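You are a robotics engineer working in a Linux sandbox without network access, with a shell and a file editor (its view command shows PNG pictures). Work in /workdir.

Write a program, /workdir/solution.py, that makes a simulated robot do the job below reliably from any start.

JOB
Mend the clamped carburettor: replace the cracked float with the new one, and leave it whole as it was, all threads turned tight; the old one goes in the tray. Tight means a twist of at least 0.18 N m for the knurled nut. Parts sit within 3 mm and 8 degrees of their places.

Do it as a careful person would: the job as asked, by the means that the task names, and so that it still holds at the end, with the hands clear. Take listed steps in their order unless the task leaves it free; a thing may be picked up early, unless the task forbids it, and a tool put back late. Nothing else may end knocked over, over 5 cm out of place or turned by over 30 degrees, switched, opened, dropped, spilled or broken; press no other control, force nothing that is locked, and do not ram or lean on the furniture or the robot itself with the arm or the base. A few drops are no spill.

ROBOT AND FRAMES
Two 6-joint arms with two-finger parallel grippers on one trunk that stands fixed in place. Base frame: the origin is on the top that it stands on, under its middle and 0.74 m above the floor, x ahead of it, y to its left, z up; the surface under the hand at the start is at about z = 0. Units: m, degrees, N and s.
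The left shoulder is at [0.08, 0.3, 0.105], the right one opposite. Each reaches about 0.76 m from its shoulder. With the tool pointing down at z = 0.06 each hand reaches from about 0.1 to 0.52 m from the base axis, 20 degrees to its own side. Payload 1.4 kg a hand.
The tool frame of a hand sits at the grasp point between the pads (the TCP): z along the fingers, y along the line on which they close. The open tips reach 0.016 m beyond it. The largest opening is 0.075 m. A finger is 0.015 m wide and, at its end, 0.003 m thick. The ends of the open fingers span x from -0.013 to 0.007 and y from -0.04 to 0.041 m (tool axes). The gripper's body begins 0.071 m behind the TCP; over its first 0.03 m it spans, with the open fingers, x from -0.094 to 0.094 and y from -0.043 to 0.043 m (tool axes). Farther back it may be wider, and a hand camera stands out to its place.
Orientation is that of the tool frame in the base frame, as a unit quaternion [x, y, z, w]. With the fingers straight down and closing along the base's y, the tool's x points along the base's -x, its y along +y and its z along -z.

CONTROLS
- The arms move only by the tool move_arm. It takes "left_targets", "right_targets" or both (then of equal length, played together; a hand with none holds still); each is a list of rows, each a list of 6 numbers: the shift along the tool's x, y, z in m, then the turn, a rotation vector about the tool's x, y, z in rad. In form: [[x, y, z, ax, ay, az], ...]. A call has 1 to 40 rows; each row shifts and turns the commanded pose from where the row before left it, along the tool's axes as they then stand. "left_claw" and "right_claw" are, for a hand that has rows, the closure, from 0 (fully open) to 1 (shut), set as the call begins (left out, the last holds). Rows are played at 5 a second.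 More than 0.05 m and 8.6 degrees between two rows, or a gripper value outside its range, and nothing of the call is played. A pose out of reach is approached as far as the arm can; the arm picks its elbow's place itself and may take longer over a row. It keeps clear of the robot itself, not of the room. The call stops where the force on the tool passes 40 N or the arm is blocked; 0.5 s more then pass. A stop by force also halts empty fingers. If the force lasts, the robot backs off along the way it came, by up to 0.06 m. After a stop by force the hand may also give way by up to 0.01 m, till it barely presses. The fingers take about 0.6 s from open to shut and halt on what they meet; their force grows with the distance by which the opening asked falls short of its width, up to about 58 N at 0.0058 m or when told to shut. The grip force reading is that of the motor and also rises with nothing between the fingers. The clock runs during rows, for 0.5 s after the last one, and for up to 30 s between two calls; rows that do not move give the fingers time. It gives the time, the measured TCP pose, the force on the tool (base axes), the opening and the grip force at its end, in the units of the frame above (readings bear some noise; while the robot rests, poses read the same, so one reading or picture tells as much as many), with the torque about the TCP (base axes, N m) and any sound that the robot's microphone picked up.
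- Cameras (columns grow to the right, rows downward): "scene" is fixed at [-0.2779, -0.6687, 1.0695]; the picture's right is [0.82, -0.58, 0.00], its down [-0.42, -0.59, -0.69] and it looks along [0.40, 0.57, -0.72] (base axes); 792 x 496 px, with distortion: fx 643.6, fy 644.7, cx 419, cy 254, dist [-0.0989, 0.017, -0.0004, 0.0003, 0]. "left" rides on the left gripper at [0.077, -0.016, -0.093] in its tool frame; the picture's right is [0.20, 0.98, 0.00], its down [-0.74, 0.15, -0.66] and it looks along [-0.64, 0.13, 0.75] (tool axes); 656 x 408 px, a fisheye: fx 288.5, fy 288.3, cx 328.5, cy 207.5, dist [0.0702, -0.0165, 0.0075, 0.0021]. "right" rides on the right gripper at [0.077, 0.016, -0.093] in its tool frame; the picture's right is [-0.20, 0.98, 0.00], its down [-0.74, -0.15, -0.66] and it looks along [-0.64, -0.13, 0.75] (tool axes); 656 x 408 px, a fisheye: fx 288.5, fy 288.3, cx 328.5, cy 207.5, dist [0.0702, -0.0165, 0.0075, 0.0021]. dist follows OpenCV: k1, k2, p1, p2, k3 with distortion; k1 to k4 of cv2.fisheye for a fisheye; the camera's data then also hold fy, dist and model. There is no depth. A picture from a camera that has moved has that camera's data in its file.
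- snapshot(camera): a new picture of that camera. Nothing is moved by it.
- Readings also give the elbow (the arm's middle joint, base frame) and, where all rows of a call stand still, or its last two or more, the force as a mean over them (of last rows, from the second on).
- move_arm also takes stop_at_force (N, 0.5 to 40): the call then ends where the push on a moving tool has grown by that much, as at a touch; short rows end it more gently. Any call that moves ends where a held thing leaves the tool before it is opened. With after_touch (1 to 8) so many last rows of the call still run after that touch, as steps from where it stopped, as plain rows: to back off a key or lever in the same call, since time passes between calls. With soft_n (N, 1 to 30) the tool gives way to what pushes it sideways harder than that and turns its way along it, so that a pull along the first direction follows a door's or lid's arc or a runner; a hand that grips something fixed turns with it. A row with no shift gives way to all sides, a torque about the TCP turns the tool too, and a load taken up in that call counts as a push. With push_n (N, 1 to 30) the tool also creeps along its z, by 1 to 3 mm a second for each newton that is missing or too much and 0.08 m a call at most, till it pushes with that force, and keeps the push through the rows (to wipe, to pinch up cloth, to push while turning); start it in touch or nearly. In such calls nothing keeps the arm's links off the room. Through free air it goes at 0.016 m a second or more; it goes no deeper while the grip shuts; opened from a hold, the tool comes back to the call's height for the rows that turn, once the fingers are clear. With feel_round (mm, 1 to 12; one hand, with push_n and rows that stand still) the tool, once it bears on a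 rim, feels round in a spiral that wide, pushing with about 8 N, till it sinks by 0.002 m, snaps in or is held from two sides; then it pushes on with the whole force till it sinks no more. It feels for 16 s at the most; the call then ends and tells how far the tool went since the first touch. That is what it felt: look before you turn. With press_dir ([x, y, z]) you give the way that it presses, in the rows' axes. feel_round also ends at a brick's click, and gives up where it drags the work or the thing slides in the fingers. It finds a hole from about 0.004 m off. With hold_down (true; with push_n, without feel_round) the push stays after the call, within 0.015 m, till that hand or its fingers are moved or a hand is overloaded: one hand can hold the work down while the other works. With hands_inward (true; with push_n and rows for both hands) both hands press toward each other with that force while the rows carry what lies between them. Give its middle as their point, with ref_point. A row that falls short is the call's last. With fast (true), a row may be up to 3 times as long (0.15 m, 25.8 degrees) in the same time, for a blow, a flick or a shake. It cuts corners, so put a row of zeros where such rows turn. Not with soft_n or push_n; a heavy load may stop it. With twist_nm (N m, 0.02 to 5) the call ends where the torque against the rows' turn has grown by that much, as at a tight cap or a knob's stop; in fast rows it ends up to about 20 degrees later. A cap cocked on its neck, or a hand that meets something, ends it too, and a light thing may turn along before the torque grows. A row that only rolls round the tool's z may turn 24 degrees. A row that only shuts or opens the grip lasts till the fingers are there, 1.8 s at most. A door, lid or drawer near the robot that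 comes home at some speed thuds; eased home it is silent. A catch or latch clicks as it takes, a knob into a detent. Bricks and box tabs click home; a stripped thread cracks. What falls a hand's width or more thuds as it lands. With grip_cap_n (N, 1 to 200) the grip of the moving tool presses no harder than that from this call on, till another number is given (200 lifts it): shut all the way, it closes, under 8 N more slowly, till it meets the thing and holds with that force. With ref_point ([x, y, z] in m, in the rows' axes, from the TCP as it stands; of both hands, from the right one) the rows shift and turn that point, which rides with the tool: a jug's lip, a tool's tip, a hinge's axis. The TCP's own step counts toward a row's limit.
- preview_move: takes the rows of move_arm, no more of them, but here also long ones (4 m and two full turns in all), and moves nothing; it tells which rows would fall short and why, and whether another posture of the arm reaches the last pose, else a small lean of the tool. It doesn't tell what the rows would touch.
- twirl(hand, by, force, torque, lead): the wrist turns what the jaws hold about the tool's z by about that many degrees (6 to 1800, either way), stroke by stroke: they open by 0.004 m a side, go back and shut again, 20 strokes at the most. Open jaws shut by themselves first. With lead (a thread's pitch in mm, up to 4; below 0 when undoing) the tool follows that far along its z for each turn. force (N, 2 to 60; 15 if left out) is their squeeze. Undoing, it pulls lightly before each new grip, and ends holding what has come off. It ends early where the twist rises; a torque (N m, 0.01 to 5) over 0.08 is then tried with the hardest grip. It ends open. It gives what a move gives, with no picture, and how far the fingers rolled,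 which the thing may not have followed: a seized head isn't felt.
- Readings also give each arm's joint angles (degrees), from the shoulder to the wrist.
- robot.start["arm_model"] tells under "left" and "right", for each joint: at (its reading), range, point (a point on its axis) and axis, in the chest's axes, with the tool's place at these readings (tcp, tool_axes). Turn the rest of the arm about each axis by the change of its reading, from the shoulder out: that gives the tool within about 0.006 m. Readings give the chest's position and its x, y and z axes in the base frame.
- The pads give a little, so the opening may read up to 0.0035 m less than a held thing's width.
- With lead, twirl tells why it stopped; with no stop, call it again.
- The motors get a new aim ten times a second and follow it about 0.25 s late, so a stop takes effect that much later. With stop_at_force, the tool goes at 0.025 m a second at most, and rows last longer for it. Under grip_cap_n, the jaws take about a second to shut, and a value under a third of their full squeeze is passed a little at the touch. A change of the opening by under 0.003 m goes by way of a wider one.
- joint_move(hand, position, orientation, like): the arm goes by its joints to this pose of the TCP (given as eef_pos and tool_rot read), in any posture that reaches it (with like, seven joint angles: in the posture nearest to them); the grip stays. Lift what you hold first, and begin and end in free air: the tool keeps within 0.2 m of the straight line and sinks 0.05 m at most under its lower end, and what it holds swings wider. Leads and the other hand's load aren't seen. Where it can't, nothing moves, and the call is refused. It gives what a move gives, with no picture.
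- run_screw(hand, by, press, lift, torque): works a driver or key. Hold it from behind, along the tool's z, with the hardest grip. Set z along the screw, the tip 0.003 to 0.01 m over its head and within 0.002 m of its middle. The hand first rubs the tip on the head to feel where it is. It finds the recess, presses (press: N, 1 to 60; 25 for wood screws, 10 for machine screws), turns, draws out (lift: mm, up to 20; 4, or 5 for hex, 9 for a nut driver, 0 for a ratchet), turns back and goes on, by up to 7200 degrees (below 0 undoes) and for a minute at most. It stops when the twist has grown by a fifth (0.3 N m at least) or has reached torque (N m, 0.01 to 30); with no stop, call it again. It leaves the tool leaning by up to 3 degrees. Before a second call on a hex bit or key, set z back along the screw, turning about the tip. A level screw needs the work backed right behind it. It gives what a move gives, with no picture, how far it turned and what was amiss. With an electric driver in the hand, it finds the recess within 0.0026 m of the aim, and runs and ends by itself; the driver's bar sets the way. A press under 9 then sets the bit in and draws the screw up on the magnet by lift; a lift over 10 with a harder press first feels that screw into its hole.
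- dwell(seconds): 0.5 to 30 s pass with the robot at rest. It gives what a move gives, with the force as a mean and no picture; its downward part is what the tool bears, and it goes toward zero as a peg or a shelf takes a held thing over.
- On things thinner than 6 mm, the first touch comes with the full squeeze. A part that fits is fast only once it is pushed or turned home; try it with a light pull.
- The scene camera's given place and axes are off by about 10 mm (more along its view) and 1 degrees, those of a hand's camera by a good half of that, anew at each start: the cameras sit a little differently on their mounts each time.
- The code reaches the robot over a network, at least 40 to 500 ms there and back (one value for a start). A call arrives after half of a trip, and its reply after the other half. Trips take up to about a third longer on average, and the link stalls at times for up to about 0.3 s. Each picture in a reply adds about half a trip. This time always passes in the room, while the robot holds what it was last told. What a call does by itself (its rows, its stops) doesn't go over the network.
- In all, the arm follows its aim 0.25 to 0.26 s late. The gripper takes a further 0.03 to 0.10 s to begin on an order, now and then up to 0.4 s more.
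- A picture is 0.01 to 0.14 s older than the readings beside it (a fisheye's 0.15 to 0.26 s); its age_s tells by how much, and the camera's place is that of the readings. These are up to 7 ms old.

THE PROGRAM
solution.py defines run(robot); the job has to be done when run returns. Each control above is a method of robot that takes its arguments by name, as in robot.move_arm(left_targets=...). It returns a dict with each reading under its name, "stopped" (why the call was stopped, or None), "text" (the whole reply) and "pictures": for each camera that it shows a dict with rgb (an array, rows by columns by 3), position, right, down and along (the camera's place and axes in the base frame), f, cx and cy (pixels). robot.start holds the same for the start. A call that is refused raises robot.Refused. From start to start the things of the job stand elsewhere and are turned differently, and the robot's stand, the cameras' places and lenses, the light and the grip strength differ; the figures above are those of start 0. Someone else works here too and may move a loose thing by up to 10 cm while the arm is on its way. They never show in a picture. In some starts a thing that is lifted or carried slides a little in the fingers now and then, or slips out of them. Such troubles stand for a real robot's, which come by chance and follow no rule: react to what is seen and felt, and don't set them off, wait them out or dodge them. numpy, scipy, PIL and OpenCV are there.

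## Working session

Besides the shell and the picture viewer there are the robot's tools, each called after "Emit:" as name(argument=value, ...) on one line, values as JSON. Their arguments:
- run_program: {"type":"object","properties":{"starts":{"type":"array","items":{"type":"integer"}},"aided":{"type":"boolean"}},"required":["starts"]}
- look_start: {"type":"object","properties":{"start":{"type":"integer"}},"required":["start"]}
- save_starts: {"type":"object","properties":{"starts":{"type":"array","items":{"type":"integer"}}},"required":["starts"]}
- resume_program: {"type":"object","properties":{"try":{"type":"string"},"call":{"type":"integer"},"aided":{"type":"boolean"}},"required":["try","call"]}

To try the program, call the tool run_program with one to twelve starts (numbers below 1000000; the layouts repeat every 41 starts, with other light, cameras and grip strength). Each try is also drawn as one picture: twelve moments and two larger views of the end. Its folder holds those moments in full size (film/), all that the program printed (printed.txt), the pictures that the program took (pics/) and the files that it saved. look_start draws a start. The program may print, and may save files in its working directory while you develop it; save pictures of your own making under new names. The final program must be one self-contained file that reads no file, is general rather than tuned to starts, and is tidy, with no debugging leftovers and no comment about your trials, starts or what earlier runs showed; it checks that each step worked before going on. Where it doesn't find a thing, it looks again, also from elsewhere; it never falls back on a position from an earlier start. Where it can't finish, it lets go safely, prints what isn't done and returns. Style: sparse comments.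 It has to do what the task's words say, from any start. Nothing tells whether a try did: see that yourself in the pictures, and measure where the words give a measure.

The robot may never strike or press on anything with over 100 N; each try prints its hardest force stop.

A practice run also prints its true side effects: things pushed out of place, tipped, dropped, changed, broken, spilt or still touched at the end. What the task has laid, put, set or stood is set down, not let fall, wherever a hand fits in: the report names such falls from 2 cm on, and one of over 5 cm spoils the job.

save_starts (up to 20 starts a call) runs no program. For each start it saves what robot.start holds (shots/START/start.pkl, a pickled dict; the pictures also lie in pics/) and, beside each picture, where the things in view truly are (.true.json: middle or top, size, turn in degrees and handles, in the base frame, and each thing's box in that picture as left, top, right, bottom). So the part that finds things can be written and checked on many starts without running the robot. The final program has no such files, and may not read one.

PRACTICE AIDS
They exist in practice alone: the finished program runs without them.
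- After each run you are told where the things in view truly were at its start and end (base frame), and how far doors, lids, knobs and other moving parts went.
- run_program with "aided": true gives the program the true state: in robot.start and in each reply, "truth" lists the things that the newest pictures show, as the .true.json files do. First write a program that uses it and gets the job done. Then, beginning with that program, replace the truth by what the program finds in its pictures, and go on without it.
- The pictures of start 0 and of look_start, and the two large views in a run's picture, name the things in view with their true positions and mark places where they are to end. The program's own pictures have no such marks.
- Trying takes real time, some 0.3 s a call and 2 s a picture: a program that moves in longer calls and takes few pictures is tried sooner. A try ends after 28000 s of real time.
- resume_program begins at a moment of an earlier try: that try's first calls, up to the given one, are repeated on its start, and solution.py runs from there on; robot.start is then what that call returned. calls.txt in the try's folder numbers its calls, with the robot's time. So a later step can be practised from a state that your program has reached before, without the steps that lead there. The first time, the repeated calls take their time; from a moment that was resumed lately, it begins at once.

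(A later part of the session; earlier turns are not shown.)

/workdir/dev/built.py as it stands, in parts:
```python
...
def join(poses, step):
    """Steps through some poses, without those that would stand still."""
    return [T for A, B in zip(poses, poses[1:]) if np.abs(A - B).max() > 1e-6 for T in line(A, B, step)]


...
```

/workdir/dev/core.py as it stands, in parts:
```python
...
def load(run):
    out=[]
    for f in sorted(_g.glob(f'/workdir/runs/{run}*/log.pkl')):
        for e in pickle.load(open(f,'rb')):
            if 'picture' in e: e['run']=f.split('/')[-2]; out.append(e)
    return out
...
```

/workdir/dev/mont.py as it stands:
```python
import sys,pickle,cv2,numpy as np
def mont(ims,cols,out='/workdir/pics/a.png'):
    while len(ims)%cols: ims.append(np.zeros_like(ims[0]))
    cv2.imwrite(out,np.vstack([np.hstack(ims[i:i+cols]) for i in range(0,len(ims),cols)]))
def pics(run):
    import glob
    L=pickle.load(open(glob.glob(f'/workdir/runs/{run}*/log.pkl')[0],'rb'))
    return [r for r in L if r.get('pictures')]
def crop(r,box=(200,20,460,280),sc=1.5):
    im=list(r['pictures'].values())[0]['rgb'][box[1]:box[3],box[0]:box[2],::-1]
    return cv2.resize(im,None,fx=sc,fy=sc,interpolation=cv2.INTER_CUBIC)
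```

```bash
cd /workdir && grep -E 'pinch|stroke|shut|>>>|pull|entry|seat|circled|align|nut down|HELD|grip|camera' runs/039_start92/dbg.txt | cut -c1-190 | sed -n 1,140p
```

```text
[0 0] camera left 0.95 [ 1.86 -0.88 -4.42 -6.36 12.74  3.11]
[0 0] camera right 0.957 [ 0.92  1.14 -1.73 -0.31 -2.4   8.29]
[17 32] pinch at [-0.1  -0.1  -3.48]
[18 34] shut nut 0.025
[19 37] stroke -1 lift -0.125 sag 3.0 [ 1.9 -0.7  2. ] [-0.42 -0.19 -0.05] [-2.28 -2.01]
[20 40] pinch at [-0.82  2.53 -1.95]
[21 42] pinch now [-0.65 -0.01 -3.55]
[22 44] shut nut 0.025
[23 46] stroke -1 lift 0.43 sag 3.0 [ 0.5 -1.6  3.2] [-0.25 -0.2  -0.08] [-2.15 -2.28]
[24 50] pinch at [-2.06  2.94 -3.01]
[25 52] pinch now [ 0.01  0.48 -3.61]
[26 53] shut nut 0.025
[27 56] stroke -1 lift 0.986 sag 3.0 [2.7 0.7 3. ] [-0.23 -0.13 -0.06] [-1.76 -1.68]
[28 59] pinch at [-1.93  2.85 -2.76]
[29 61] pinch now [-0.83 -0.35 -3.82]
[30 63] shut nut 0.025
[31 66] stroke -1 lift 1.541 sag 3.0 [0.3 0.2 2.1] [-0.32 -0.19 -0.06] [-2.64 -2.4 ]
[32 69] pinch at [-1.78  3.27 -3.01]
[33 71] pinch now [-1.38  0.59 -3.66]
[34 72] shut nut 0.025
[35 75] stroke -1 lift 2.097 sag 3.0 [ 1.3 -0.5  2.1] [-0.26 -0.17 -0.06] [-2.64 -2.51]
[36 79] pinch at [-1.77  2.75 -2.61]
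[37 80] pinch now [-0.75 -0.88 -3.68]
[38 82] shut nut 0.025
[39 85] stroke -1 lift 2.652 sag 3.0 [1.2 0.6 2.7] [-0.37 -0.2  -0.06] [-2.44 -2.29]
[40 88] pinch at [-2.04  2.39 -2.77]
[41 90] pinch now [-0.59 -1.01 -3.64]
[42 91] shut nut 0.025
[43 94] stroke -1 lift 3.208 sag 3.0 [ 0.5 -0.6  2.6] [-0.23 -0.17 -0.03] [-2.55 -2.31]
[44 98] pinch at [-2.3   3.48 -3.  ]
[45 100] pinch now [-0.83 -0.06 -3.58]
[46 101] shut nut 0.025
[47 104] stroke -1 lift 3.763 sag 3.0 [ 3.  -1.6  3. ] [-0.07 -0.01 -0.06] [-2.45 -2.09]
[48 108] pinch at [-1.91  2.58 -2.51]
[49 109] pinch now [-0.91  0.44 -3.67]
[50 111] shut nut 0.025
[51 114] stroke -1 lift 4.319 sag 3.0 [ 0.2 -0.7  2.9] [-0.17 -0.23 -0.02] [-2.74 -2.7 ]
[52 117] pinch at [-1.49  1.55 -2.37]
[53 119] shut nut 0.026
[54 122] stroke -1 lift 4.875 sag 3.0 [ 1.9 -0.8  1.4] [-0.27 -0.09 -0.08] [-3.04 -2.6 ]
[55 124] pull 0.409 [-2.2  1.6 -8.4]
[56 127] pinch at [-0.23  2.68 -0.96]
[57 128] pinch now [-0.36  0.62 -3.54]
[58 130] shut nut 0.025
[59 133] stroke -1 lift 5.43 sag 3.0 [ 2.  -0.2  3.9] [-0.1  -0.03 -0.04] [-2.72 -2.71]
[60 135] pull 8.272 [ 0.2  1.3 -1. ]
[62 137] grip nut [0.91 0.93 0.35 0.39] [-1.51 -0.03 11.89] [ 1.51 -0.03 -1.75  0.01 -1.57  0.  ]
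[62 137]   HELD ERR nut tool axes [-0.54  0.07 -1.75]
[65 142] grip nut [1.   1.   0.34 0.18] [-1.34 -0.14 11.63] [ 0.37 -0.01 -0.44 -0.03  0.92 -0.  ]
[74 157] shut cup 0.051
[76 160] grip cup [0.82 0.28 0.29 0.28] [-2.4   0.13 24.84] [ 3.06  0.13 -0.26 -3.54 17.27  0.  ]
[76 160]   HELD ERR cup tool axes [-0.64  0.18 -0.02]
[79 164] grip cup [0.92 0.8  0.78 0.19] [-3.86  0.38 22.26] [ 1.98  0.34  1.81  0.11 -2.58  0.  ]
[90 185] shut cracked float 0.039
[92 188] grip cracked float [0.79 0.79 0.11 0.08] [-2.53 -0.08 24.92] [ 1.93 -0.08 -0.61  1.19 -5.49  0.  ]
[92 188]   HELD ERR cracked float tool axes [-0.54 -0.48 -0.41]
[95 192] grip cracked float [0.84 0.83 0.82 0.11] [-2.58 -0.08 24.84] [ 0.6  -0.09 -0.74  0.42 -8.56 -0.  ]
[98 194] grip cracked float [0.83 0.84 0.84 0.12] [-2.72 -0.03 25.06] [ 0.68 -0.05 -1.05  1.25 -1.23  0.  ]
[116 222] shut new float 0.04
[119 226] grip new float [0.85 0.85 0.3  0.21] [-0.83  0.04 20.34] [ 0.72  0.04 -1.48 -1.87 39.52 -0.  ]
[119 226]   HELD ERR new float tool axes [-0.8   0.07 -0.96]
[120 228] align [ 0.24 -1.76] -7.669
[121 230] align [ 0.04 -1.35] -5.659
[122 233] align [-0.61  0.24] -6.789
[123 234] entry [-0.06  0.21 91.3 ] [ 1.3 -0.9  0.4]
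[124 237] seat [ 0.06 -0.38 66.79] [ 0.4 -1.9  5. ]
[140 252] shut cup 0.051
[143 257] grip cup [0.82 0.83 0.36 0.35] [-0.13  0.2  21.42] [  0.14   0.2    0.04   2.96 -21.43   0.  ]
[143 257]   HELD ERR cup tool axes [-1.01  0.57  1.19]
[145 259] grip cup [0.78 0.79 0.44 0.55] [-0.13  0.26 21.4 ] [ 0.54  0.16 -0.74  2.65  0.24  0.  ]
[145 259]   HELD ERR cup tool axes [-1.39  0.46  1.55]
[146 261] align [ 0.01 -0.25] -5.209
[147 263] entry [ 0.28 -1.12 64.81] [ 0.5 -1.5  2.1]
[148 264] seat [ 0.36 -1.17 64.58] [ 0.4 -1.4  3.1]
[164 279] shut nut 0.024
[167 285] grip nut [0.95 0.95 0.55 0.46] [ 0.83 -0.1  19.16] [-0.31 -0.1  -0.08  0.17  3.1   0.  ]
[167 285]   HELD ERR nut tool axes [ 0.26 -0.62 -0.92]
[168 288] align [ 1.84 -0.05] 3.303
[169 290] align [ 1.05 -0.32] 2.72
[170 292] nut down [ -0.61  -0.67 106.14] [1.1 0.2 3.9]
[172 298] pull 0.622 [-0.5  3.2 -8.7]
[178 310] pinch at [ 0.38  0.59 -3.8 ]
[179 312] shut nut 0.025
[180 315] stroke 1 lift 5.316 sag 3.0 [ 0.3 -1.1 -0.4] [-0.25 -0.07  0.05] [ 2.27 -0.21]
[181 318] pinch at [-1.64 -2.77 -1.21]
[182 320] pinch now [-0.08 -0.58 -3.19]
[183 322] shut nut 0.025
[184 326] stroke 1 lift 4.76 sag 3.0 [-0.8 -0.9  0.4] [-0.32 -0.18  0.05] [ 1.59 -0.42]
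[185 329] pinch at [-0.72 -3.2  -1.24]
[186 330] pinch now [ 0.05  0.82 -2.3 ]
[187 333] shut nut 0.025
[188 336] stroke 1 lift 4.204 sag 2.452 [ 0.8 -1.   1.5] [-0.23 -0.1   0.05] [ 2.38 -0.32]
[189 339] pinch at [-0.99 -1.64 -1.99]
[190 341] shut nut 0.025
[191 345] stroke 1 lift 3.649 sag 3.0 [ 1.1 -1.4  0.8] [-0.34 -0.15  0.07] [3.26 0.19]
[192 348] pinch at [-0.63 -3.3  -0.42]
[193 350] pinch now [ 0.54  0.84 -1.68]
[194 352] shut nut 0.025
[195 355] stroke 1 lift 3.093 sag 1.851 [ 0.1 -0.9  1.1] [-0.26 -0.06  0.08] [ 1.5  -0.54]
[196 358] pinch at [-0.98 -3.   -2.15]
[197 360] pinch now [-0.82  0.49 -2.93]
[198 362] shut nut 0.025
[199 364] stroke 1 lift 2.538 sag 2.777 [ 0.3 -0.7  1.5] [-0.28 -0.1   0.05] [ 2.2  -0.43]
[200 368] pinch at [-0.83 -3.04 -1.4 ]
[201 370] pinch now [ 0.86 -0.19 -3.01]
[202 371] shut nut 0.025
[203 374] stroke 1 lift 1.982 sag 2.887 [-0.9 -2.   0.4] [-0.24 -0.09  0.05] [ 1.47 -0.22]
[204 378] pinch at [-1.63 -2.77 -1.68]
[205 379] pinch now [ 0.68  0.82 -3.42]
[206 381] shut nut 0.025
[207 384] stroke 1 lift 1.427 sag 3.0 [-0.5 -1.2  0.5] [-0.3  -0.16  0.11] [ 1.21 -0.64]
[208 388] pinch at [-1.82 -2.99 -2.84]
[209 389] pinch now [ 0.06  0.18 -3.14]
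[210 391] shut nut 0.025
[211 395] stroke 1 lift 0.871 sag 3.0 [ 0.5 -1.2  0.4] [-0.23 -0.07  0.04] [ 2.37 -0.22]
[212 398] pinch at [-1.32 -2.99 -3.02]
[213 400] pinch now [ 0.77  0.39 -3.47]
[214 402] shut nut 0.025
[215 405] stroke 1 lift 0.316 sag 3.0 [-0.1 -0.1 -0.3] [-0.27 -0.15  0.13] [ 1.5  -0.53]
[216 408] pinch at [-1.47 -2.99 -1.94]
[217 410] pinch now [ 0.24  0.73 -3.18]
[218 412] shut nut 0.025
[219 414] stroke 1 lift 0.0 sag 3.0 [ 2.2 -1.3  4.3] [-0.11  0.01 -0.03] [1.58 0.93]
[227 423] shut nut 0.045
[227 423] >>> Trying again: the fingers missed the nut.
[232 430] pinch at [0.42 0.88 1.05]
[233 432] shut nut 0.025
[234 433] stroke 1 lift -0.233 sag -1.196 [ 1.9 -1.2  4.2] [-0.05  0.01 -0.13] [0.02 0.75]
[242 444] shut nut 0.025
[254 460] >>> The nut took a twist of 0.35 N m.
[259 468] >>> FINISHED
```

```bash
cd /workdir && awk '{c=substr($1,2)+0} c>=218 && c<=245' runs/039_start92/dbg.txt | cut -c1-170; sed -n 1,125p src/h_job.py
```

```text
[218 412] shut nut 0.025
[219 414] REPLY move_arm stopped in row 3 (left hand): the torque grew by the amount asked; the commanded pose is now the measured one {} widths 0.025 0.055
[219 414] stroke 1 lift 0.0 sag 3.0 [ 2.2 -1.3  4.3] [-0.11  0.01 -0.03] [1.58 0.93]
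[225 420]   truth new[232, 9, 66] float[232, 8, 66] knurl[232, 8, 99] crack[185, -180, 4] tray[185, -180, 0]
[225 420] carb fit 3 0.85 [0.98 0.58 1.  ] 373
[225 420] sight left off by [ 0.06  0.87 -0.96]
[225 420] offsets [-0.71  1.7  -1.65  3.53  1.92 -0.17]
[225 420] merit 0.804 [-0.06 -0.28 -0.91 -0.13 -0.19  0.  ]
[225 420] gauge nut 0.878 82 [-0.    0.01 -0.  ] 0.804
[227 423] shut nut 0.045
[227 423] >>> Trying again: the fingers missed the nut.
[231 428]   truth new[232, 9, 66] float[232, 8, 66] knurl[232, 8, 99] crack[185, -180, 4] tray[185, -180, 0]
[231 428] carb fit 3 0.87 [0.99 0.65 0.96] 433
[231 428] sight left off by [ 0.59 -1.05  0.26]
[231 428] offsets [-1.08  0.89 -0.49  2.69  1.38 -0.63]
[231 428] merit 0.775 [-0.04 -0.27 -1.   -0.07 -0.18  0.  ]
[231 428] gauge nut 0.847 85 [ 0.    0.   -0.23] 0.775
[232 430] pinch at [0.42 0.88 1.05]
[233 432] shut nut 0.025
[234 433] REPLY move_arm stopped in row 3 (left hand): the torque grew by the amount asked; the commanded pose is now the measured one {} widths 0.026 0.055
[234 433] stroke 1 lift -0.233 sag -1.196 [ 1.9 -1.2  4.2] [-0.05  0.01 -0.13] [0.02 0.75]
[240 440]   truth new[232, 9, 66] float[232, 8, 66] knurl[232, 8, 99] crack[185, -180, 4] tray[185, -180, 0]
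[240 440] carb fit 3 0.84 [0.93 0.6  0.99] 376
[240 440] sight left off by [-0.5   0.84  0.01]
[240 440] offsets [-0.78  1.6  -1.48  3.35  1.92 -0.19]
[240 440] merit 0.817 [-0.06 -0.27 -0.94 -0.12 -0.19  0.  ]
[240 440] gauge nut 0.89 82 [0.   0.   0.02] 0.817
[242 444] shut nut 0.025
[242 444] tighten 0.0 -0.06 0.05 0.141
[243 445] tighten 6.0 0.12 0.05 -2.311
[244 447] tighten 12.0 0.23 0.05 -3.072
[245 448] tighten 15.667 0.28 0.05 -3.123


# ---------------------------------------------------------------- the job

LIGHT, HARD = 20, 45
STROKE = 200 * DEG
ADVANCE = 1 * MM * STROKE / (2 * np.pi)
THREAD = 6 * MM
NUT_GAP = 0.049
NUT_GRIP = 0.121
TWIST = 0.34


class Job(Handler):

    def __init__(self, robot):
        super().__init__(robot)
        self.idle_twists, self.false_starts = [0.06], 0

    def reach_nut(self, arm, turn):
        """Measure the nut's height, and bring the open fingers round it."""
        yaw = arm.chain.bearing(self.carb[:2, 3]) + turn
        self.inspect(arm, self.nut, yaw)
        arm.glide(down(self.carb[:2, 3], NUT_GRIP + MM, yaw), 4 * MM, opening=NUT_GAP)

    def pinch_nut(self, arm, squeeze):
        if not arm.shut(self.nut, squeeze):
            raise Setback('the fingers missed the nut')

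    def strokes(self, arm, way, squeezes, **options):
        """Turn the nut (way +1 screws it on); after each stroke, yields whether it went all the way."""
        nut, centred = self.nut, down(self.carb[:2, 3], NUT_GRIP, heading(arm.tool))
        for squeeze in squeezes:
            dbg('pinch at', (centred - arm.tool)[:3, 3] @ arm.tool[:3, :3] * 1000)
            if dist(arm.tool[:3, 3], centred[:3, 3]) > 2.5 * MM:
                arm.glide(centred, 1.5 * MM, free=False)
                dbg('pinch now', (centred - arm.tool)[:3, 3] @ arm.tool[:3, :3] * 1000)
            self.pinch_nut(arm, squeeze)
            sag = np.clip(NUT_GRIP - arm.tool[2, 3], -3 * MM, 3 * MM)
            start = shifted(arm.command, UP * 0.6 * sag)
            whole = arm.roll(way * STROKE, **options)
            dbg('stroke', way, 'lift', nut.lift * 1000, 'sag', sag * 1000, arm.force, arm.torque, (arm.tool - self.carb)[:2, 3] * 1000)
            if arm.width < 2 * nut.radius - 6 * MM:
                raise Setback('the nut has left the fingers')
            nut.lift = np.clip(nut.lift - way * ADVANCE, 0, THREAD)
            yield whole
            back = [rolled(start, way * STROKE * share) for share in (1, 1, 1, 0.5, 0, 0)]
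            if arm.astray or not arm.play(back, opening=NUT_GAP):
                raise Setback('the hand was held up at the nut')

    def comes_up(self, arm):
        """Pull lightly on the nut, and tell whether it follows."""
        z = arm.tool[2, 3]
        arm.glide(shifted(arm.tool, UP * 0.011), 3 * MM, free=False)
        dbg('pull', (arm.tool[2, 3] - z) * 1000, arm.force)
        return arm.tool[2, 3] - z > 3 * MM and arm.force[2] > -5

    def free_nut(self, arm):
        nut = self.nut
        self.reach_nut(arm, -STROKE / 2)
        for whole in self.strokes(arm, -1, [HARD] + [30] * 14):
            depth = arm.tool[2, 3] - nut.seat - nut.lift
            if whole and nut.lift > THREAD - 1.3 * ADVANCE and self.comes_up(arm):
                break
        else:
            raise Setback('the nut has not come off')
        arm.hold(self.mounted.pop(), arm.tool @ down((0, 0), depth, 0))
        arm.glide(shifted(arm.tool, UP * 0.012), 4 * MM, opening=0, grip_cap_n=SQUEEZE)
        self.sight(arm)

    def start_nut(self, arm):
        """Set the nut on the stud and give it its first turn."""
        xy, nut = self.carb[:2, 3], self.nut
        yaw = arm.chain.bearing(xy) + STROKE / 2
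        self.travel(arm, self.holding(arm, xy, STUD_TOP + 0.02, yaw))
        self.sight(arm)
        aim = self.align(arm, STUD_TOP + 5 * MM, yaw)
        arm.glide(self.holding(arm, aim, STUD_TOP - 6 * MM, yaw), 2.5 * MM, free=False)
        dbg('nut down', (arm.carried[:3, 3] - [*xy, 0]) * 1000, arm.force)
        arm.play([rolled(arm.command, STROKE * k / 20) for k in range(1, 21)], twist_nm=0.2)
        if self.comes_up(arm):
            self.false_starts += 1
            if self.false_starts % 2 == 0:
                nut.fallen = True
            raise Setback('the thread did not catch')
        arm.relax()
        arm.release()
        nut.lift = THREAD - ADVANCE
        self.mounted.append(nut)

    def run_down(self, arm):
        """Screw the nut on with a light grip, which slips before the thread can come to harm."""
        count = int(np.ceil(self.nut.lift / ADVANCE)) + 1
        for done, whole in enumerate(self.strokes(arm, 1, [LIGHT] * count, twist_nm=0.16), 1):
            if not whole or done == count:
                return arm.release()
            if self.nut.lift > MM:
                self.idle_twists.append(arm.torque[2])

    def tighten(self, arm):
        """Turn on in small steps till three readings running show the twist, over what a free nut takes."""
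        self.pinch_nut(arm, HARD)
        idle, turned, readings = max(np.median(self.idle_twists), 0.04), 0, []
        while len(readings) < 3:
            twist = arm.torque[2] - idle
            dbg('tighten', turned / DEG, twist, idle, (arm.chain.solve(arm.command, arm.q, limited=False) - arm.q)[5] / DEG)
            readings = readings + [twist] if np.mean(readings + [twist]) > TWIST else []
            step = 0 if readings else np.clip((TWIST - twist) / 0.03, 2, 6) * DEG
            turned += step
            if turned > 100 * DEG or not arm.roll(step):
                raise Setback('the nut has not come tight')
        arm.release()
        print(f'The nut took a twist of {np.mean(readings):.2f} N m.')

    def unscrew(self):
        arm = self.carb_arms()[0]
        if self.nut in self.mounted:
            self.free_nut(arm)
        self.park(self.obtain(self.nut, [arm]), [arm])

    def lift_cup(self):
        arms = self.carb_arms()[:1]
        self.park(self.obtain(self.cup, arms), arms)

    def scrapped(self, arm):
```

```bash
cd /workdir && for f in runs/03[5-9]_*/dbg.txt; do echo -n "$(echo $f | cut -d/ -f2) "; grep -E 'pinch (at|now)' $f | sed 's/.*\[//; s/\]//' | awk '{s+=$3; if($3<m||NR==1)m=$3; n++} END{if(n) printf "n=%d mean %.1f min %.1f ", n, s/n, m}'; grep -E ' stroke ' $f | sed 's/.*sag //' | awk '{s+=$1; n++} END{if(n) printf "sag %.1f ", s/n}';  grep -E 'align' $f | awk '{printf "%.0f ", $NF}'; echo; done
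```

```text
035_start76 sag -0.3 
035_start77 sag 0.0 
036_start65 sag 0.2 1 1 1 -0 
036_start68 sag -0.3 -0 2 -1 0 -0 
036_start72 sag 0.5 0 -1 -1 1 0 1 
036_start79 sag 0.0 -1 -3 -0 
036_start80 sag -0.3 -2 -2 -1 -1 
036_start81 sag 0.4 -3 -3 -2 -3 1 
036_start82 sag 0.2 -4 -1 3 1 0 
036_start83 sag 0.3 2 -1 1 -2 1 0 
036_start84 sag 0.2 -5 -5 1 
036_start85 sag 0.4 -1 -1 1 1 
036_start86 sag -0.3 -1 -1 1 0 1 
036_start87 sag 0.2 -2 -0 2 2 -2 0 0 1 -0 
037_start79 n=34 mean 0.0 min -2.0 sag 0.5 1 1 -1 -4 -2 1 -1 
037_start80 n=42 mean 1.2 min -0.7 sag -0.3 -1 1 -1 -1 1 1 
037_start86 n=44 mean 1.5 min -0.8 sag -0.4 -2 -1 -1 
039_start92 n=41 mean -2.6 min -3.8 sag 2.7 -8 -6 -7 -5 3 3 
039_start97 n=32 mean -1.1 min -3.9 sag 1.3 1 -3 -2 4 -1 
```

```bash
cd /workdir/dev && cat > u1.py <<'E'
import pickle,glob,sys,numpy as np
np.set_printoptions(precision=2,suppress=True,linewidth=190)
for r in sys.argv[1:]:
    F=pickle.load(open(f'/workdir/runs/{r}/follows.pkl','rb'))
    for side in ('left','right'):
        f=[x for x in F if x['side']==side and x['ok']]
        if len(f)<8: continue
        E=np.degrees([x['q']-x['Q'][-1] for x in f]); S=np.degrees([x['Q'][-1]-x['Q'][-2] for x in f]); L=np.degrees([x['led'][-1]-x['Q'][-1] for x in f])
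        out=[]
        for j in range(6):
            p,m=S[:,j]>.1,S[:,j]<-.1
            out.append('j%d +%5.2f(%4.2f) -%5.2f(%5.2f)'%(j,np.median(E[p,j]) if p.any() else 0,np.median(L[p,j]) if p.any() else 0,np.median(E[m,j]) if m.any() else 0,np.median(L[m,j]) if m.any() else 0))
        print(r,side[0],len(f),' | '.join(out[:5]))
E
python u1.py 039_start92 039_start97 037_start79 037_start80 036_start81 036_start84 036_start82
python - <<'E'
import pickle,numpy as np
np.set_printoptions(precision=2,suppress=True,linewidth=190)
F=pickle.load(open('/workdir/runs/039_start92/follows.pkl','rb'))
for x in F:
    if x['side']=='left' and (x['n']<30 or 117<x['n']<150 or 222<x['n']<235): print(x['n'],int(x['ok']),len(x['Q']),'err',np.degrees(x['q']-x['Q'][-1]),'step',np.degrees(x['Q'][-1]-x['Q'][-2]),'lead',np.degrees(x['led'][-1]-x['Q'][-1]))
E
```

```text
039_start92 l 46 j0 +-0.02(0.57) - 0.03(-0.69) | j1 + 0.07(1.00) - 0.06(-1.11) | j2 + 0.01(1.10) - 0.07(-1.21) | j3 + 0.19(1.43) - 0.03(-1.65) | j4 + 0.28(1.19) --0.04(-1.23)
039_start92 r 11 j0 + 0.26(0.62) --0.43(-0.56) | j1 +-0.30(1.17) --0.14(-1.05) | j2 + 0.12(0.94) --0.21(-1.22) | j3 +-0.07(1.36) - 0.16(-1.45) | j4 + 0.00(0.00) --0.11(-1.19)
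039_start97 l 14 j0 + 0.04(0.57) --0.06(-0.65) | j1 + 0.07(1.00) --0.30(-0.91) | j2 + 0.03(1.09) - 0.28(-1.24) | j3 + 0.37(1.39) --0.05(-1.46) | j4 + 0.00(0.00) - 0.11(-1.30)
039_start97 r 54 j0 + 0.10(0.57) --0.03(-0.53) | j1 +-0.10(1.09) --0.12(-1.09) | j2 + 0.10(0.89) - 0.15(-1.25) | j3 +-0.08(1.57) - 0.04(-1.71) | j4 +-0.10(1.30) - 0.73(-1.41)
037_start79 l 50 j0 + 0.18(0.52) - 0.13(-0.71) | j1 + 0.09(0.80) - 0.19(-1.10) | j2 +-0.07(1.16) --0.11(-1.01) | j3 +-0.05(1.39) - 0.02(-1.44) | j4 + 0.28(1.28) - 0.05(-1.25)
037_start80 l 49 j0 + 0.17(0.53) - 0.18(-0.92) | j1 + 0.13(1.03) --0.12(-1.04) | j2 + 0.01(0.88) - 0.15(-1.27) | j3 + 0.07(1.48) --0.07(-1.50) | j4 +-0.11(1.24) - 0.06(-1.30)
036_start81 l 48 j0 +-0.08(0.64) - 0.08(-0.70) | j1 + 0.09(1.13) --0.02(-1.23) | j2 +-0.01(1.03) - 0.16(-1.17) | j3 + 0.10(1.43) - 0.03(-1.74) | j4 +-0.21(1.25) - 0.00( 0.00)
036_start81 r 15 j0 + 0.08(0.70) - 0.17(-0.71) | j1 + 0.06(1.02) - 0.05(-1.01) | j2 + 0.07(1.00) --0.06(-1.14) | j3 +-0.14(1.27) --0.01(-1.53) | j4 + 0.00(0.00) - 0.00( 0.00)
036_start84 l 40 j0 + 0.13(0.47) --0.04(-0.62) | j1 + 0.00(0.88) - 0.39(-1.34) | j2 +-0.03(1.35) --0.12(-1.06) | j3 + 0.04(1.48) - 0.04(-1.54) | j4 +-0.05(1.26) --0.03(-1.27)
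036_start84 r 12 j0 + 0.56(0.61) --0.01(-0.69) | j1 +-0.32(1.16) --0.29(-1.05) | j2 + 0.26(1.03) - 0.38(-1.25) | j3 +-0.16(1.45) --0.05(-1.58) | j4 + 0.00(0.00) - 0.00( 0.00)
036_start82 l 45 j0 +-0.00(0.65) --0.03(-0.65) | j1 +-0.01(1.01) - 0.14(-1.10) | j2 +-0.01(0.78) - 0.13(-1.26) | j3 +-0.01(1.45) - 0.04(-1.61) | j4 +-0.11(1.26) - 0.00( 0.00)
036_start82 r 9 j0 + 0.41(0.65) --0.01(-0.68) | j1 +-0.41(1.27) --0.12(-1.03) | j2 + 0.20(1.00) - 0.22(-1.41) | j3 + 0.02(1.44) - 0.11(-1.47) | j4 + 0.00(0.00) - 0.00( 0.00)
2 1 11 err [ 0.14 -0.08  0.05  0.21  0.19 -0.6 ] step [-5.15 -2.38  1.8   0.58  0.   -0.21] lead [-0.65 -1.05  1.15  1.5   0.   -1.48]
12 1 16 err [ 0.3   0.2   0.19  0.12 -0.65  1.39] step [ 5.26  0.62 -0.55 -0.07 -0.    0.06] lead [ 0.65  1.05 -1.15 -1.08 -0.    0.91]
15 1 22 err [ 0.08 -0.08  0.24 -0.29 -0.5   0.37] step [ 1.07  0.78 -1.    0.21  0.   -5.27] lead [ 0.57  1.   -1.2   1.43  0.   -1.35]
17 1 8 err [-0.06  0.81 -0.01  0.08 -0.09 -0.26] step [ 0.04 -0.45  1.34 -1.35 -0.37 -0.11] lead [ 0.25 -1.03  1.14 -1.5  -1.3  -1.28]
21 0 4 err [ 0.    0.71 -0.03  0.14  0.24 -0.34] step [ 0.13 -0.51  0.52 -0.6   0.18 -0.76] lead [ 0.51 -1.23  1.14 -1.52  1.27 -1.44]
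25 0 5 err [ 0.02  0.34  0.41 -0.25  0.05 -0.08] step [ 0.11 -0.36  0.29 -0.38  0.04 -0.5 ] lead [ 0.49 -1.23  1.14 -1.52  0.66 -1.44]
29 0 4 err [-0.16  0.67  0.03 -0.05 -0.04 -0.27] step [ 0.11 -0.54  0.48 -0.6   0.   -0.7 ] lead [ 0.49 -1.23  1.14 -1.52  0.07 -1.44]
118 1 14 err [ 0.12 -1.31  0.51 -0.15 -0.4  -0.05] step [ 0.   -0.46  3.23 -2.76  0.    0.  ] lead [ 0.   -1.17  1.1  -1.72  0.    0.  ]
120 1 6 err [ 0.04  1.39 -0.05 -0.3  -0.1   0.14] step [-0.   -0.06  0.69 -0.63 -0.    0.  ] lead [-0.   -0.62  0.97 -1.68 -0.    0.  ]
121 1 8 err [ 0.08  1.47 -0.63  0.19 -0.09  0.17] step [-0.   -0.06  0.69 -0.63 -0.    0.  ] lead [-0.   -0.61  0.99 -1.61 -0.    0.  ]
122 1 8 err [ 0.06  1.26 -0.06 -0.07 -0.16  0.09] step [-0.   -0.06  0.69 -0.63 -0.    0.  ] lead [-0.   -0.61  1.14 -1.65 -0.    0.  ]
123 0 4 err [ 0.07  1.09 -0.1  -0.15  0.02  0.16] step [-0.02 -0.48  1.16 -1.06  0.05 -0.03] lead [-0.19 -0.95  1.16 -1.64  0.76 -0.56]
124 0 9 err [-0.06 -0.38 -1.06  1.14 -0.12  0.15] step [ 0.   -0.01  0.9  -0.99 -0.   -0.01] lead [ 0.01 -0.13  1.16 -1.64 -0.03 -0.18]
128 1 6 err [ 0.09 -0.45  0.07 -0.42  0.02 -0.14] step [ 0.01  0.21 -0.31  0.1   0.   -0.2 ] lead [ 0.1   0.96 -1.19  1.24  0.   -1.48]
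131 1 11 err [-0.18  0.15 -0.11  0.44  0.42 -0.66] step [-5.24 -3.69  3.19  0.5  -0.    0.01] lead [-0.77 -0.95  1.16  1.49 -0.    0.17]
135 1 7 err [ 0.16  0.75 -0.1   0.27  0.38 -0.44] step [ 0.    0.63  3.65 -4.27  0.    0.  ] lead [ 0.    1.08  1.19 -1.64  0.    0.  ]
138 1 8 err [-0.21  0.3  -0.15  0.16 -0.01 -0.01] step [-0.    0.45  0.82 -1.27  0.   -0.  ] lead [-0.    0.9   1.21 -1.7   0.   -0.  ]
139 1 3 err [-0.22  0.12  0.11 -0.04  0.13  0.1 ] step [ 0.04  0.41  0.62 -1.02 -0.    0.04] lead [ 0.27  0.82  1.25 -1.74 -0.    0.72]
142 1 18 err [-0.06  1.1   0.06  0.33 -0.46  0.69] step [-0.   -2.66  5.42 -4.97 -0.   -0.  ] lead [-0.   -0.99  1.22 -1.73 -0.   -0.  ]
144 1 5 err [ 0.19  0.53  0.2  -0.1   0.2  -0.42] step [-0.03 -0.13  1.25 -1.32  0.09 -0.19] lead [-0.25 -1.17  1.21 -1.81  1.07 -1.48]
146 1 5 err [ 0.15  0.88  0.05 -0.2   0.2  -0.15] step [ 0.    0.01  0.58 -0.6   0.   -0.  ] lead [ 0.    0.15  1.16 -1.79  0.   -0.  ]
147 0 5 err [ 0.07  0.2  -0.36  0.12 -0.02 -0.2 ] step [-0.04 -0.17  0.71 -0.73 -0.05  0.04] lead [-0.31 -1.22  1.14 -1.74 -0.7   0.65]
148 0 3 err [ 0.11 -0.08 -0.97  0.8   0.11 -0.01] step [-0.04 -0.05  0.62 -0.55  0.01  0.1 ] lead [-0.3  -0.7   1.14 -1.74  0.17  1.27]
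224 1 6 err [-0.03 -0.57  0.26 -0.36  0.22  0.15] step [ 0.61  0.73 -1.03  0.3   0.   -5.56] lead [ 0.56  0.9  -1.21  1.27  0.   -1.5 ]
226 1 9 err [ 0.11  0.73  0.64 -0.42  0.02  0.08] step [-0.06 -0.05  0.97 -0.88 -0.12 -0.1 ] lead [-0.45 -0.78  1.25 -1.75 -1.16 -1.28]
230 1 12 err [-0.12  0.15  0.58 -0.44  0.15 -0.56] step [-0.01 -1.14  1.43 -0.29  0.    6.7 ] lead [-0.08 -1.31  1.09 -1.64  0.    1.63]
232 1 8 err [-0.13 -0.19  0.24 -0.34 -0.1   0.53] step [ 0.07  0.07  0.69 -0.73  0.05  0.14] lead [ 0.4   0.75  0.94 -1.53  0.76  1.68]
```

```bash
cd /workdir/dev && python - <<'E'
import pickle,numpy as np
np.set_printoptions(precision=2,suppress=True,linewidth=190)
F=pickle.load(open('/workdir/runs/039_start92/follows.pkl','rb'))
for x in F:
    if x['n'] in (17,21,25,118,120,121,122,146,226,232):
        e=x['Q'][-1,1]
        print(x['n'],'abs %.1f'%np.degrees(e),'Q',np.degrees(x['Q'][:,1]-e)[-9:],'led',np.degrees(x['led'][:,1]-e)[-8:],'q %.2f'%np.degrees(x['q'][1]-e))
E
sed -n 160,205p ../src/e_arm.py
```

```text
17 abs 11.8 Q [3.49 2.94 2.41 1.9  1.4  0.92 0.45 0.  ] led [ 1.91  1.38  0.87  0.37 -0.11 -0.58 -1.03] q 0.81
21 abs 11.8 Q [1.53 1.02 0.51 0.  ] led [-0.21 -0.72 -1.23] q 0.71
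25 abs 11.8 Q [1.44 1.08 0.72 0.36 0.  ] led [-0.15 -0.51 -0.87 -1.23] q 0.34
118 abs 22.7 Q [-26.73 -26.83 -26.65 -21.53 -16.34 -11.02  -5.47   0.46   0.  ] led [-27.85 -25.69 -20.55 -15.37 -10.04  -4.5    1.43  -1.17] q -1.31
120 abs 20.0 Q [1.39 0.79 0.21 0.13 0.06 0.  ] led [-0.16 -0.74 -0.58 -0.61 -0.62] q 1.39
121 abs 19.9 Q [1.55 1.19 0.85 0.52 0.21 0.13 0.06 0.  ] led [ 0.24 -0.1  -0.43 -0.74 -0.58 -0.6  -0.61] q 1.47
122 abs 19.8 Q [1.59 1.23 0.88 0.54 0.2  0.13 0.06 0.  ] led [ 0.28 -0.07 -0.42 -0.75 -0.57 -0.6  -0.61] q 1.26
146 abs 20.7 Q [ 0.9  -0.03 -0.02 -0.01  0.  ] led [-1.29 -0.    0.07  0.15] q 0.88
226 abs 20.4 Q [0.91 0.73 0.58 0.44 0.32 0.21 0.13 0.05 0.  ] led [-0.55 -0.69 -0.8  -0.88 -0.92 -0.92 -0.88 -0.78] q 0.73
232 abs 12.1 Q [-0.29 -0.28 -0.26 -0.23 -0.19 -0.14 -0.07  0.  ] led [-0.15  0.01  0.16  0.31  0.46  0.61  0.75] q -0.19
                rows.append(difference(self.command, step).round(8).tolist())
                self.command = step
        if opening is not None:
            options[self.side + '_claw'] = float(np.clip(1 - opening / OPEN, 0, 1))
            self.closed = opening == 0
        while rows and whole:
            reply = self.robot.move_arm(**{self.side + '_targets': rows[:40]}, **options)
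            self.note(reply)
            rows, stopped = rows[40:], reply['stopped'] or ''
            self.short = any('reach' in key for key in reply)
            whole = not stopped and not self.short
        if not whole:
            self.command, self.astray = self.reported, True
        if self.load and (self.width < 2 * self.load.radius - 6 * MM or 'left the tool' in stopped):
            self.dropped, self.load = self.load, None
            self.dropped.lose(self.tool[:3, 3])
            raise Setback(f'the {self.dropped.name} slipped from the fingers')
        return whole

    def roll(self, turn, **options):
        """Turn about the tool's own axis; clockwise from above counts positive."""
        return self.play([rolled(self.command, turn * share) for share in (0.5, 1, 1, 1)], **options)

    def follow(self, poses, free=True, **options):
        """Pass through true poses, with each joint's command led by its friction."""
        Q = [self.q]
        for T in poses or [self.tool]:
            Q.append(self.chain.solve(T, Q[-1], self.offsets))
        steps = np.diff(Q, axis=0)
        led = Q[1:] + np.where(steps > 0, *self.friction) * np.tanh(steps / (0.08 * DEG))
        whole = self.play([self.chain.forward(q) for q in (*led, led[-1], Q[-1])], **options)
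        dbg_follow(self, Q, led, free and whole)
        if self.short or free and not whole:
            self.snags += poses[-1:]
        if free and not whole:
            raise Blocked('the arm was held up')
        if free and np.abs(self.q - Q[-1]).max() > 2.8 * DEG:
            self.astray = True
        elif free:
            for j in np.flatnonzero((np.abs(steps[-1]) > 0.1 * DEG) & (np.abs(steps[-3:].sum(0)) > 0.6 * DEG)):
                way = int(steps[-1, j] < 0)
                lag = np.clip((led[-1, j] - self.q[j]) * np.sign(steps[-1, j]), 0.3 * DEG, 2.2 * DEG)
                self.friction[way, j] += 0.25 * (lag - self.friction[way, j])
        return whole

    def glide(self, T, step=6 * MM, **options):
```

```bash
cd /workdir && cat > solution.py <<'E'
import numpy as np
def show(r):
    print({k:v for k,v in r.items() if k.startswith('left') and 'elbow' not in k})
    for t in r.get('truth') or []:
        if t['name'] in ('float cup','clamped carburettor','new float'): print(t['name'],t['centre'],t['foot_top_z'],t['tilt'])
def run(robot):
    show(robot.start)
    show(robot.snapshot(camera='left'))
    show(robot.snapshot(camera='scene'))
E
```

```text
(no output)
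```

Emit:
resume_program(try="038_start92", call=171, aided=true)

```text
start 92: the program ran to its end; ended at 296 s after 2 calls; force stops 0; side effects: cf cup is still touched; picture: runs/040_start92/film.png
truly, at the start (base frame, m): clamped carburettor middle [0.232, 0.008, 0.053], turned -48.0 degrees; new float middle [0.246, 0.175, 0.011], turned -38.0 degrees; float cup middle [0.232, 0.008, 0.083], turned -48.0 degrees; knurled nut middle [0.232, 0.008, 0.107], turned -48.0 degrees; scrap top [0.185, -0.18, 0.004], turned -115.0 degrees; choke knob middle [0.448, -0.318, 0.054], slid to 0.0 (shut 0.0, open 0.013); pilot jet middle [0.495, -0.315, 0.083], turned -70.0 degrees; idle screw middle [0.483, -0.352, 0.079], turned to 180.0 degrees (shut 0.0, open 540.0); throttle lever middle [0.47, -0.343, 0.047], turned to -0.0 degrees (shut 0.0, open 75.0); stripped carburettor middle [0.493, -0.308, 0.046], turned -70.0 degrees; oily cotton waste middle [0.367, -0.234, 0.016]; carburettor leaflet middle [0.426, 0.242, 0.133], turned -91.0 degrees; bowl screw middle [0.51, -0.189, 0.003], turned 72.0 degrees; bowl screw middle [0.56, -0.237, 0.003], turned 9.0 degrees; twin float middle [0.554, -0.201, 0.009], turned -67.0 degrees; pebble middle [0.212, 0.447, 0.002], turned -40.0 degrees
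truly, at the end (base frame, m): clamped carburettor middle [0.232, 0.008, 0.053], turned -48.0 degrees; float cup middle [0.229, 0.011, 0.092], turned -112.0 degrees; knurled nut middle [0.104, 0.099, 0.008], turned -157.0 degrees; cracked float middle [0.185, -0.179, 0.015], turned -4.0 degrees; scrap top [0.185, -0.18, 0.004], turned -115.0 degrees; big screwdriver middle [0.307, -0.461, 0.013], turned 33.0 degrees; tray middle [0.185, -0.18, 0.012], turned -115.0 degrees; oily cotton waste middle [0.367, -0.234, 0.016]; carburettor leaflet middle [0.426, 0.242, 0.133], turned -91.0 degrees; choke knob middle [0.448, -0.318, 0.054], slid to 0.0 (shut 0.0, open 0.013); throttle lever middle [0.47, -0.343, 0.047], turned to -0.0 degrees (shut 0.0, open 75.0); idle screw middle [0.483, -0.352, 0.079], turned to 180.0 degrees (shut 0.0, open 540.0); pilot jet middle [0.495, -0.315, 0.083], turned -70.0 degrees; stripped carburettor middle [0.493, -0.308, 0.046], turned -70.0 degrees; plunger nut middle [0.528, -0.164, 0.006], turned -125.0 degrees; bowl screw middle [0.51, -0.189, 0.003], turned 72.0 degrees
truly, parts that move: choke knob slides from 0 (shut) to 13 (open) mm: 0 at the start, 0 to 0 on the way, 0 at the end; idle screw turns from 0 (shut) to 540 (open) degrees: 180 at the start, 180 to 180 on the way, 180 at the end; throttle lever turns from 0 (shut) to 75 (open) degrees: -0 at the start, -0 to -0 on the way, -0 at the end
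{'left_eef_pos': [0.2241, -0.0007, 0.0968], 'left_tool_rot': [0.502, 0.864, -0.037, 0.032], 'left_ft_force': [0.9, -2.4, 9.8], 'left_wrist_torque': [0.05, -0.04, -0.07], 'left_width': 0.0502, 'left_grip_force': 36.5, 'left_joint angles': [60.4, 20.5, 0.0, 86.1, 68.1, 88.1, 0.2], "left joints allow a turn about the tool's z of": [120.0, -120.0]}
clamped carburettor [0.232, 0.008, 0.053] [0.0, 0.106] 0
new float [0.231, 0.008, 0.077] [0.066, 0.088] 0
float cup [0.229, 0.011, 0.092] [0.073, 0.111] 3
{}
clamped carburettor [0.232, 0.008, 0.053] [0.0, 0.106] 0
new float [0.231, 0.008, 0.077] [0.066, 0.088] 0
float cup [0.229, 0.011, 0.092] [0.073, 0.111] 3
{}
clamped carburettor [0.232, 0.008, 0.053] [0.0, 0.106] 0
float cup [0.229, 0.011, 0.092] [0.073, 0.111] 3
```

Emit:
resume_program(try="038_start92", call=167, aided=true)

```text
start 92: the program ran to its end; ended at 287 s after 2 calls; force stops 0; side effects: cf cup is still touched; picture: runs/041_start92/film.png
truly, at the start (base frame, m): clamped carburettor middle [0.232, 0.008, 0.053], turned -48.0 degrees; new float middle [0.246, 0.175, 0.011], turned -38.0 degrees; float cup middle [0.232, 0.008, 0.083], turned -48.0 degrees; knurled nut middle [0.232, 0.008, 0.107], turned -48.0 degrees; scrap top [0.185, -0.18, 0.004], turned -115.0 degrees; choke knob middle [0.448, -0.318, 0.054], slid to 0.0 (shut 0.0, open 0.013); pilot jet middle [0.495, -0.315, 0.083], turned -70.0 degrees; idle screw middle [0.483, -0.352, 0.079], turned to 180.0 degrees (shut 0.0, open 540.0); throttle lever middle [0.47, -0.343, 0.047], turned to -0.0 degrees (shut 0.0, open 75.0); stripped carburettor middle [0.493, -0.308, 0.046], turned -70.0 degrees; oily cotton waste middle [0.367, -0.234, 0.016]; carburettor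 leaflet middle [0.426, 0.242, 0.133], turned -91.0 degrees; bowl screw middle [0.51, -0.189, 0.003], turned 72.0 degrees; bowl screw middle [0.56, -0.237, 0.003], turned 9.0 degrees; twin float middle [0.554, -0.201, 0.009], turned -67.0 degrees; pebble middle [0.212, 0.447, 0.002], turned -40.0 degrees
truly, at the end (base frame, m): clamped carburettor middle [0.232, 0.008, 0.053], turned -48.0 degrees; new float middle [0.231, 0.009, 0.077], turned -65.0 degrees; float cup middle [0.229, 0.011, 0.108], turned -111.0 degrees; knurled nut middle [0.104, 0.099, 0.008], turned -157.0 degrees; cracked float middle [0.185, -0.179, 0.015], turned -4.0 degrees; scrap top [0.185, -0.18, 0.004], turned -115.0 degrees; big screwdriver middle [0.307, -0.461, 0.013], turned 33.0 degrees; tray middle [0.185, -0.18, 0.012], turned -115.0 degrees; oily cotton waste middle [0.367, -0.234, 0.016]; carburettor leaflet middle [0.426, 0.242, 0.133], turned -91.0 degrees; choke knob middle [0.448, -0.318, 0.054], slid to 0.0 (shut 0.0, open 0.013); throttle lever middle [0.47, -0.343, 0.047], turned to -0.0 degrees (shut 0.0, open 75.0); idle screw middle [0.483, -0.352, 0.079], turned to 180.0 degrees (shut 0.0, open 540.0); pilot jet middle [0.495, -0.315, 0.083], turned -70.0 degrees; stripped carburettor middle [0.493, -0.308, 0.046], turned -70.0 degrees; plunger nut middle [0.528, -0.164, 0.006], turned -125.0 degrees
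truly, parts that move: choke knob slides from 0 (shut) to 13 (open) mm: 0 at the start, 0 to 0 on the way, 0 at the end; idle screw turns from 0 (shut) to 540 (open) degrees: 180 at the start, 180 to 180 on the way, 180 at the end; throttle lever turns from 0 (shut) to 75 (open) degrees: -0 at the start, -0 to -0 on the way, -0 at the end
{'left_eef_pos': [0.2233, -0.0006, 0.1135], 'left_tool_rot': [0.503, 0.863, -0.036, 0.027], 'left_ft_force': [0.1, -0.2, 0.6], 'left_wrist_torque': [-0.02, 0.0, -0.02], 'left_width': 0.05, 'left_grip_force': 36.5, 'left_joint angles': [60.5, 20.8, 0.0, 82.0, 72.5, 88.0, 0.2]}
clamped carburettor [0.232, 0.008, 0.053] [0.0, 0.106] 0
new float [0.231, 0.009, 0.077] [0.066, 0.088] 0
float cup [0.229, 0.011, 0.108] [0.091, 0.125] 1
{}
clamped carburettor [0.232, 0.008, 0.053] [0.0, 0.106] 0
new float [0.231, 0.009, 0.077] [0.066, 0.088] 0
float cup [0.229, 0.011, 0.108] [0.091, 0.125] 1
{}
clamped carburettor [0.232, 0.008, 0.053] [0.0, 0.106] 0
new float [0.231, 0.009, 0.077] [0.066, 0.088] 0
float cup [0.229, 0.011, 0.108] [0.091, 0.125] 1
```

Emit:
save_starts(starts=[92,97])

```text
shots/92: start.pkl, pics/000_scene.true.json, pics/000_right.true.json, pics/000_left.true.json
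shots/97: start.pkl, pics/000_scene.true.json, pics/000_right.true.json, pics/000_left.true.json
```

```bash
cd /workdir && cat dev/core.py; cat runs/038_start92/pics/199_left.json; ls shots/92
```

```text
import glob as _g
for _f in sorted(_g.glob('/workdir/src/[a-z]_*.py')): exec(compile(open(_f).read(),_f,'exec'))
import pickle, json
np.set_printoptions(precision=2,suppress=True,linewidth=170)
def dbg(*a): print(*a)
def read(r,h): return pose(Rotation.from_quat(r[h+'_tool_rot']).as_matrix(),r[h+'_eef_pos'])
def draw(v,items,sc=2,gamma=.8):
    im=cv2.resize((255*(v.rgb[:,:,::-1]/255.)**gamma).astype(np.uint8),None,fx=sc,fy=sc,interpolation=cv2.INTER_CUBIC)
    for uv,col in items:
        for u in uv: cv2.circle(im,tuple(np.round((u+.5)*sc-.5).astype(int)),1,col,-1)
    return im
def fitpts(f): return np.vstack([f.view.pixels(f.T,e[0]) for e in f.visible()])
def around(im,uv,sc,half):
    c=((uv.min(0)+uv.max(0))/2*sc).astype(int); im=cv2.copyMakeBorder(im,half,half,half,half,0)
    c=np.clip(c,0,[im.shape[1]-2*half,im.shape[0]-2*half])
    return im[c[1]:c[1]+2*half,c[0]:c[0]+2*half].copy()
from mont import mont, pics, crop
def dbg_view(*a): pass
dbg_follow=dbg_held=dbg_view
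def load(run):
    out=[]
    for f in sorted(_g.glob(f'/workdir/runs/{run}*/log.pkl')):
        for e in pickle.load(open(f,'rb')):
            if 'picture' in e: e['run']=f.split('/')[-2]; out.append(e)
    return out
def view_of(e):
    v=View(dict(e['picture'],rgb=cv2.imdecode(e['picture']['rgb'],1)))
    if e['kind']=='hand': v.T=e['tool']@e['camera']; cover_fingers(v,inv(e['camera']),e['width'])
    return v
{"position": [0.1708, 0.0671, 0.2001], "right": [0.7505, 0.6588, -0.0514], "down": [0.4918, -0.505, 0.7093], "along": [0.4413, -0.5576, -0.7031], "f": 288.5, "cx": 328.5, "cy": 207.5, "fy": 288.3, "dist": [0.0702, -0.0165, 0.0075, 0.0021], "model": "fisheye", "age_s": 0.205}pics
start.pkl
```

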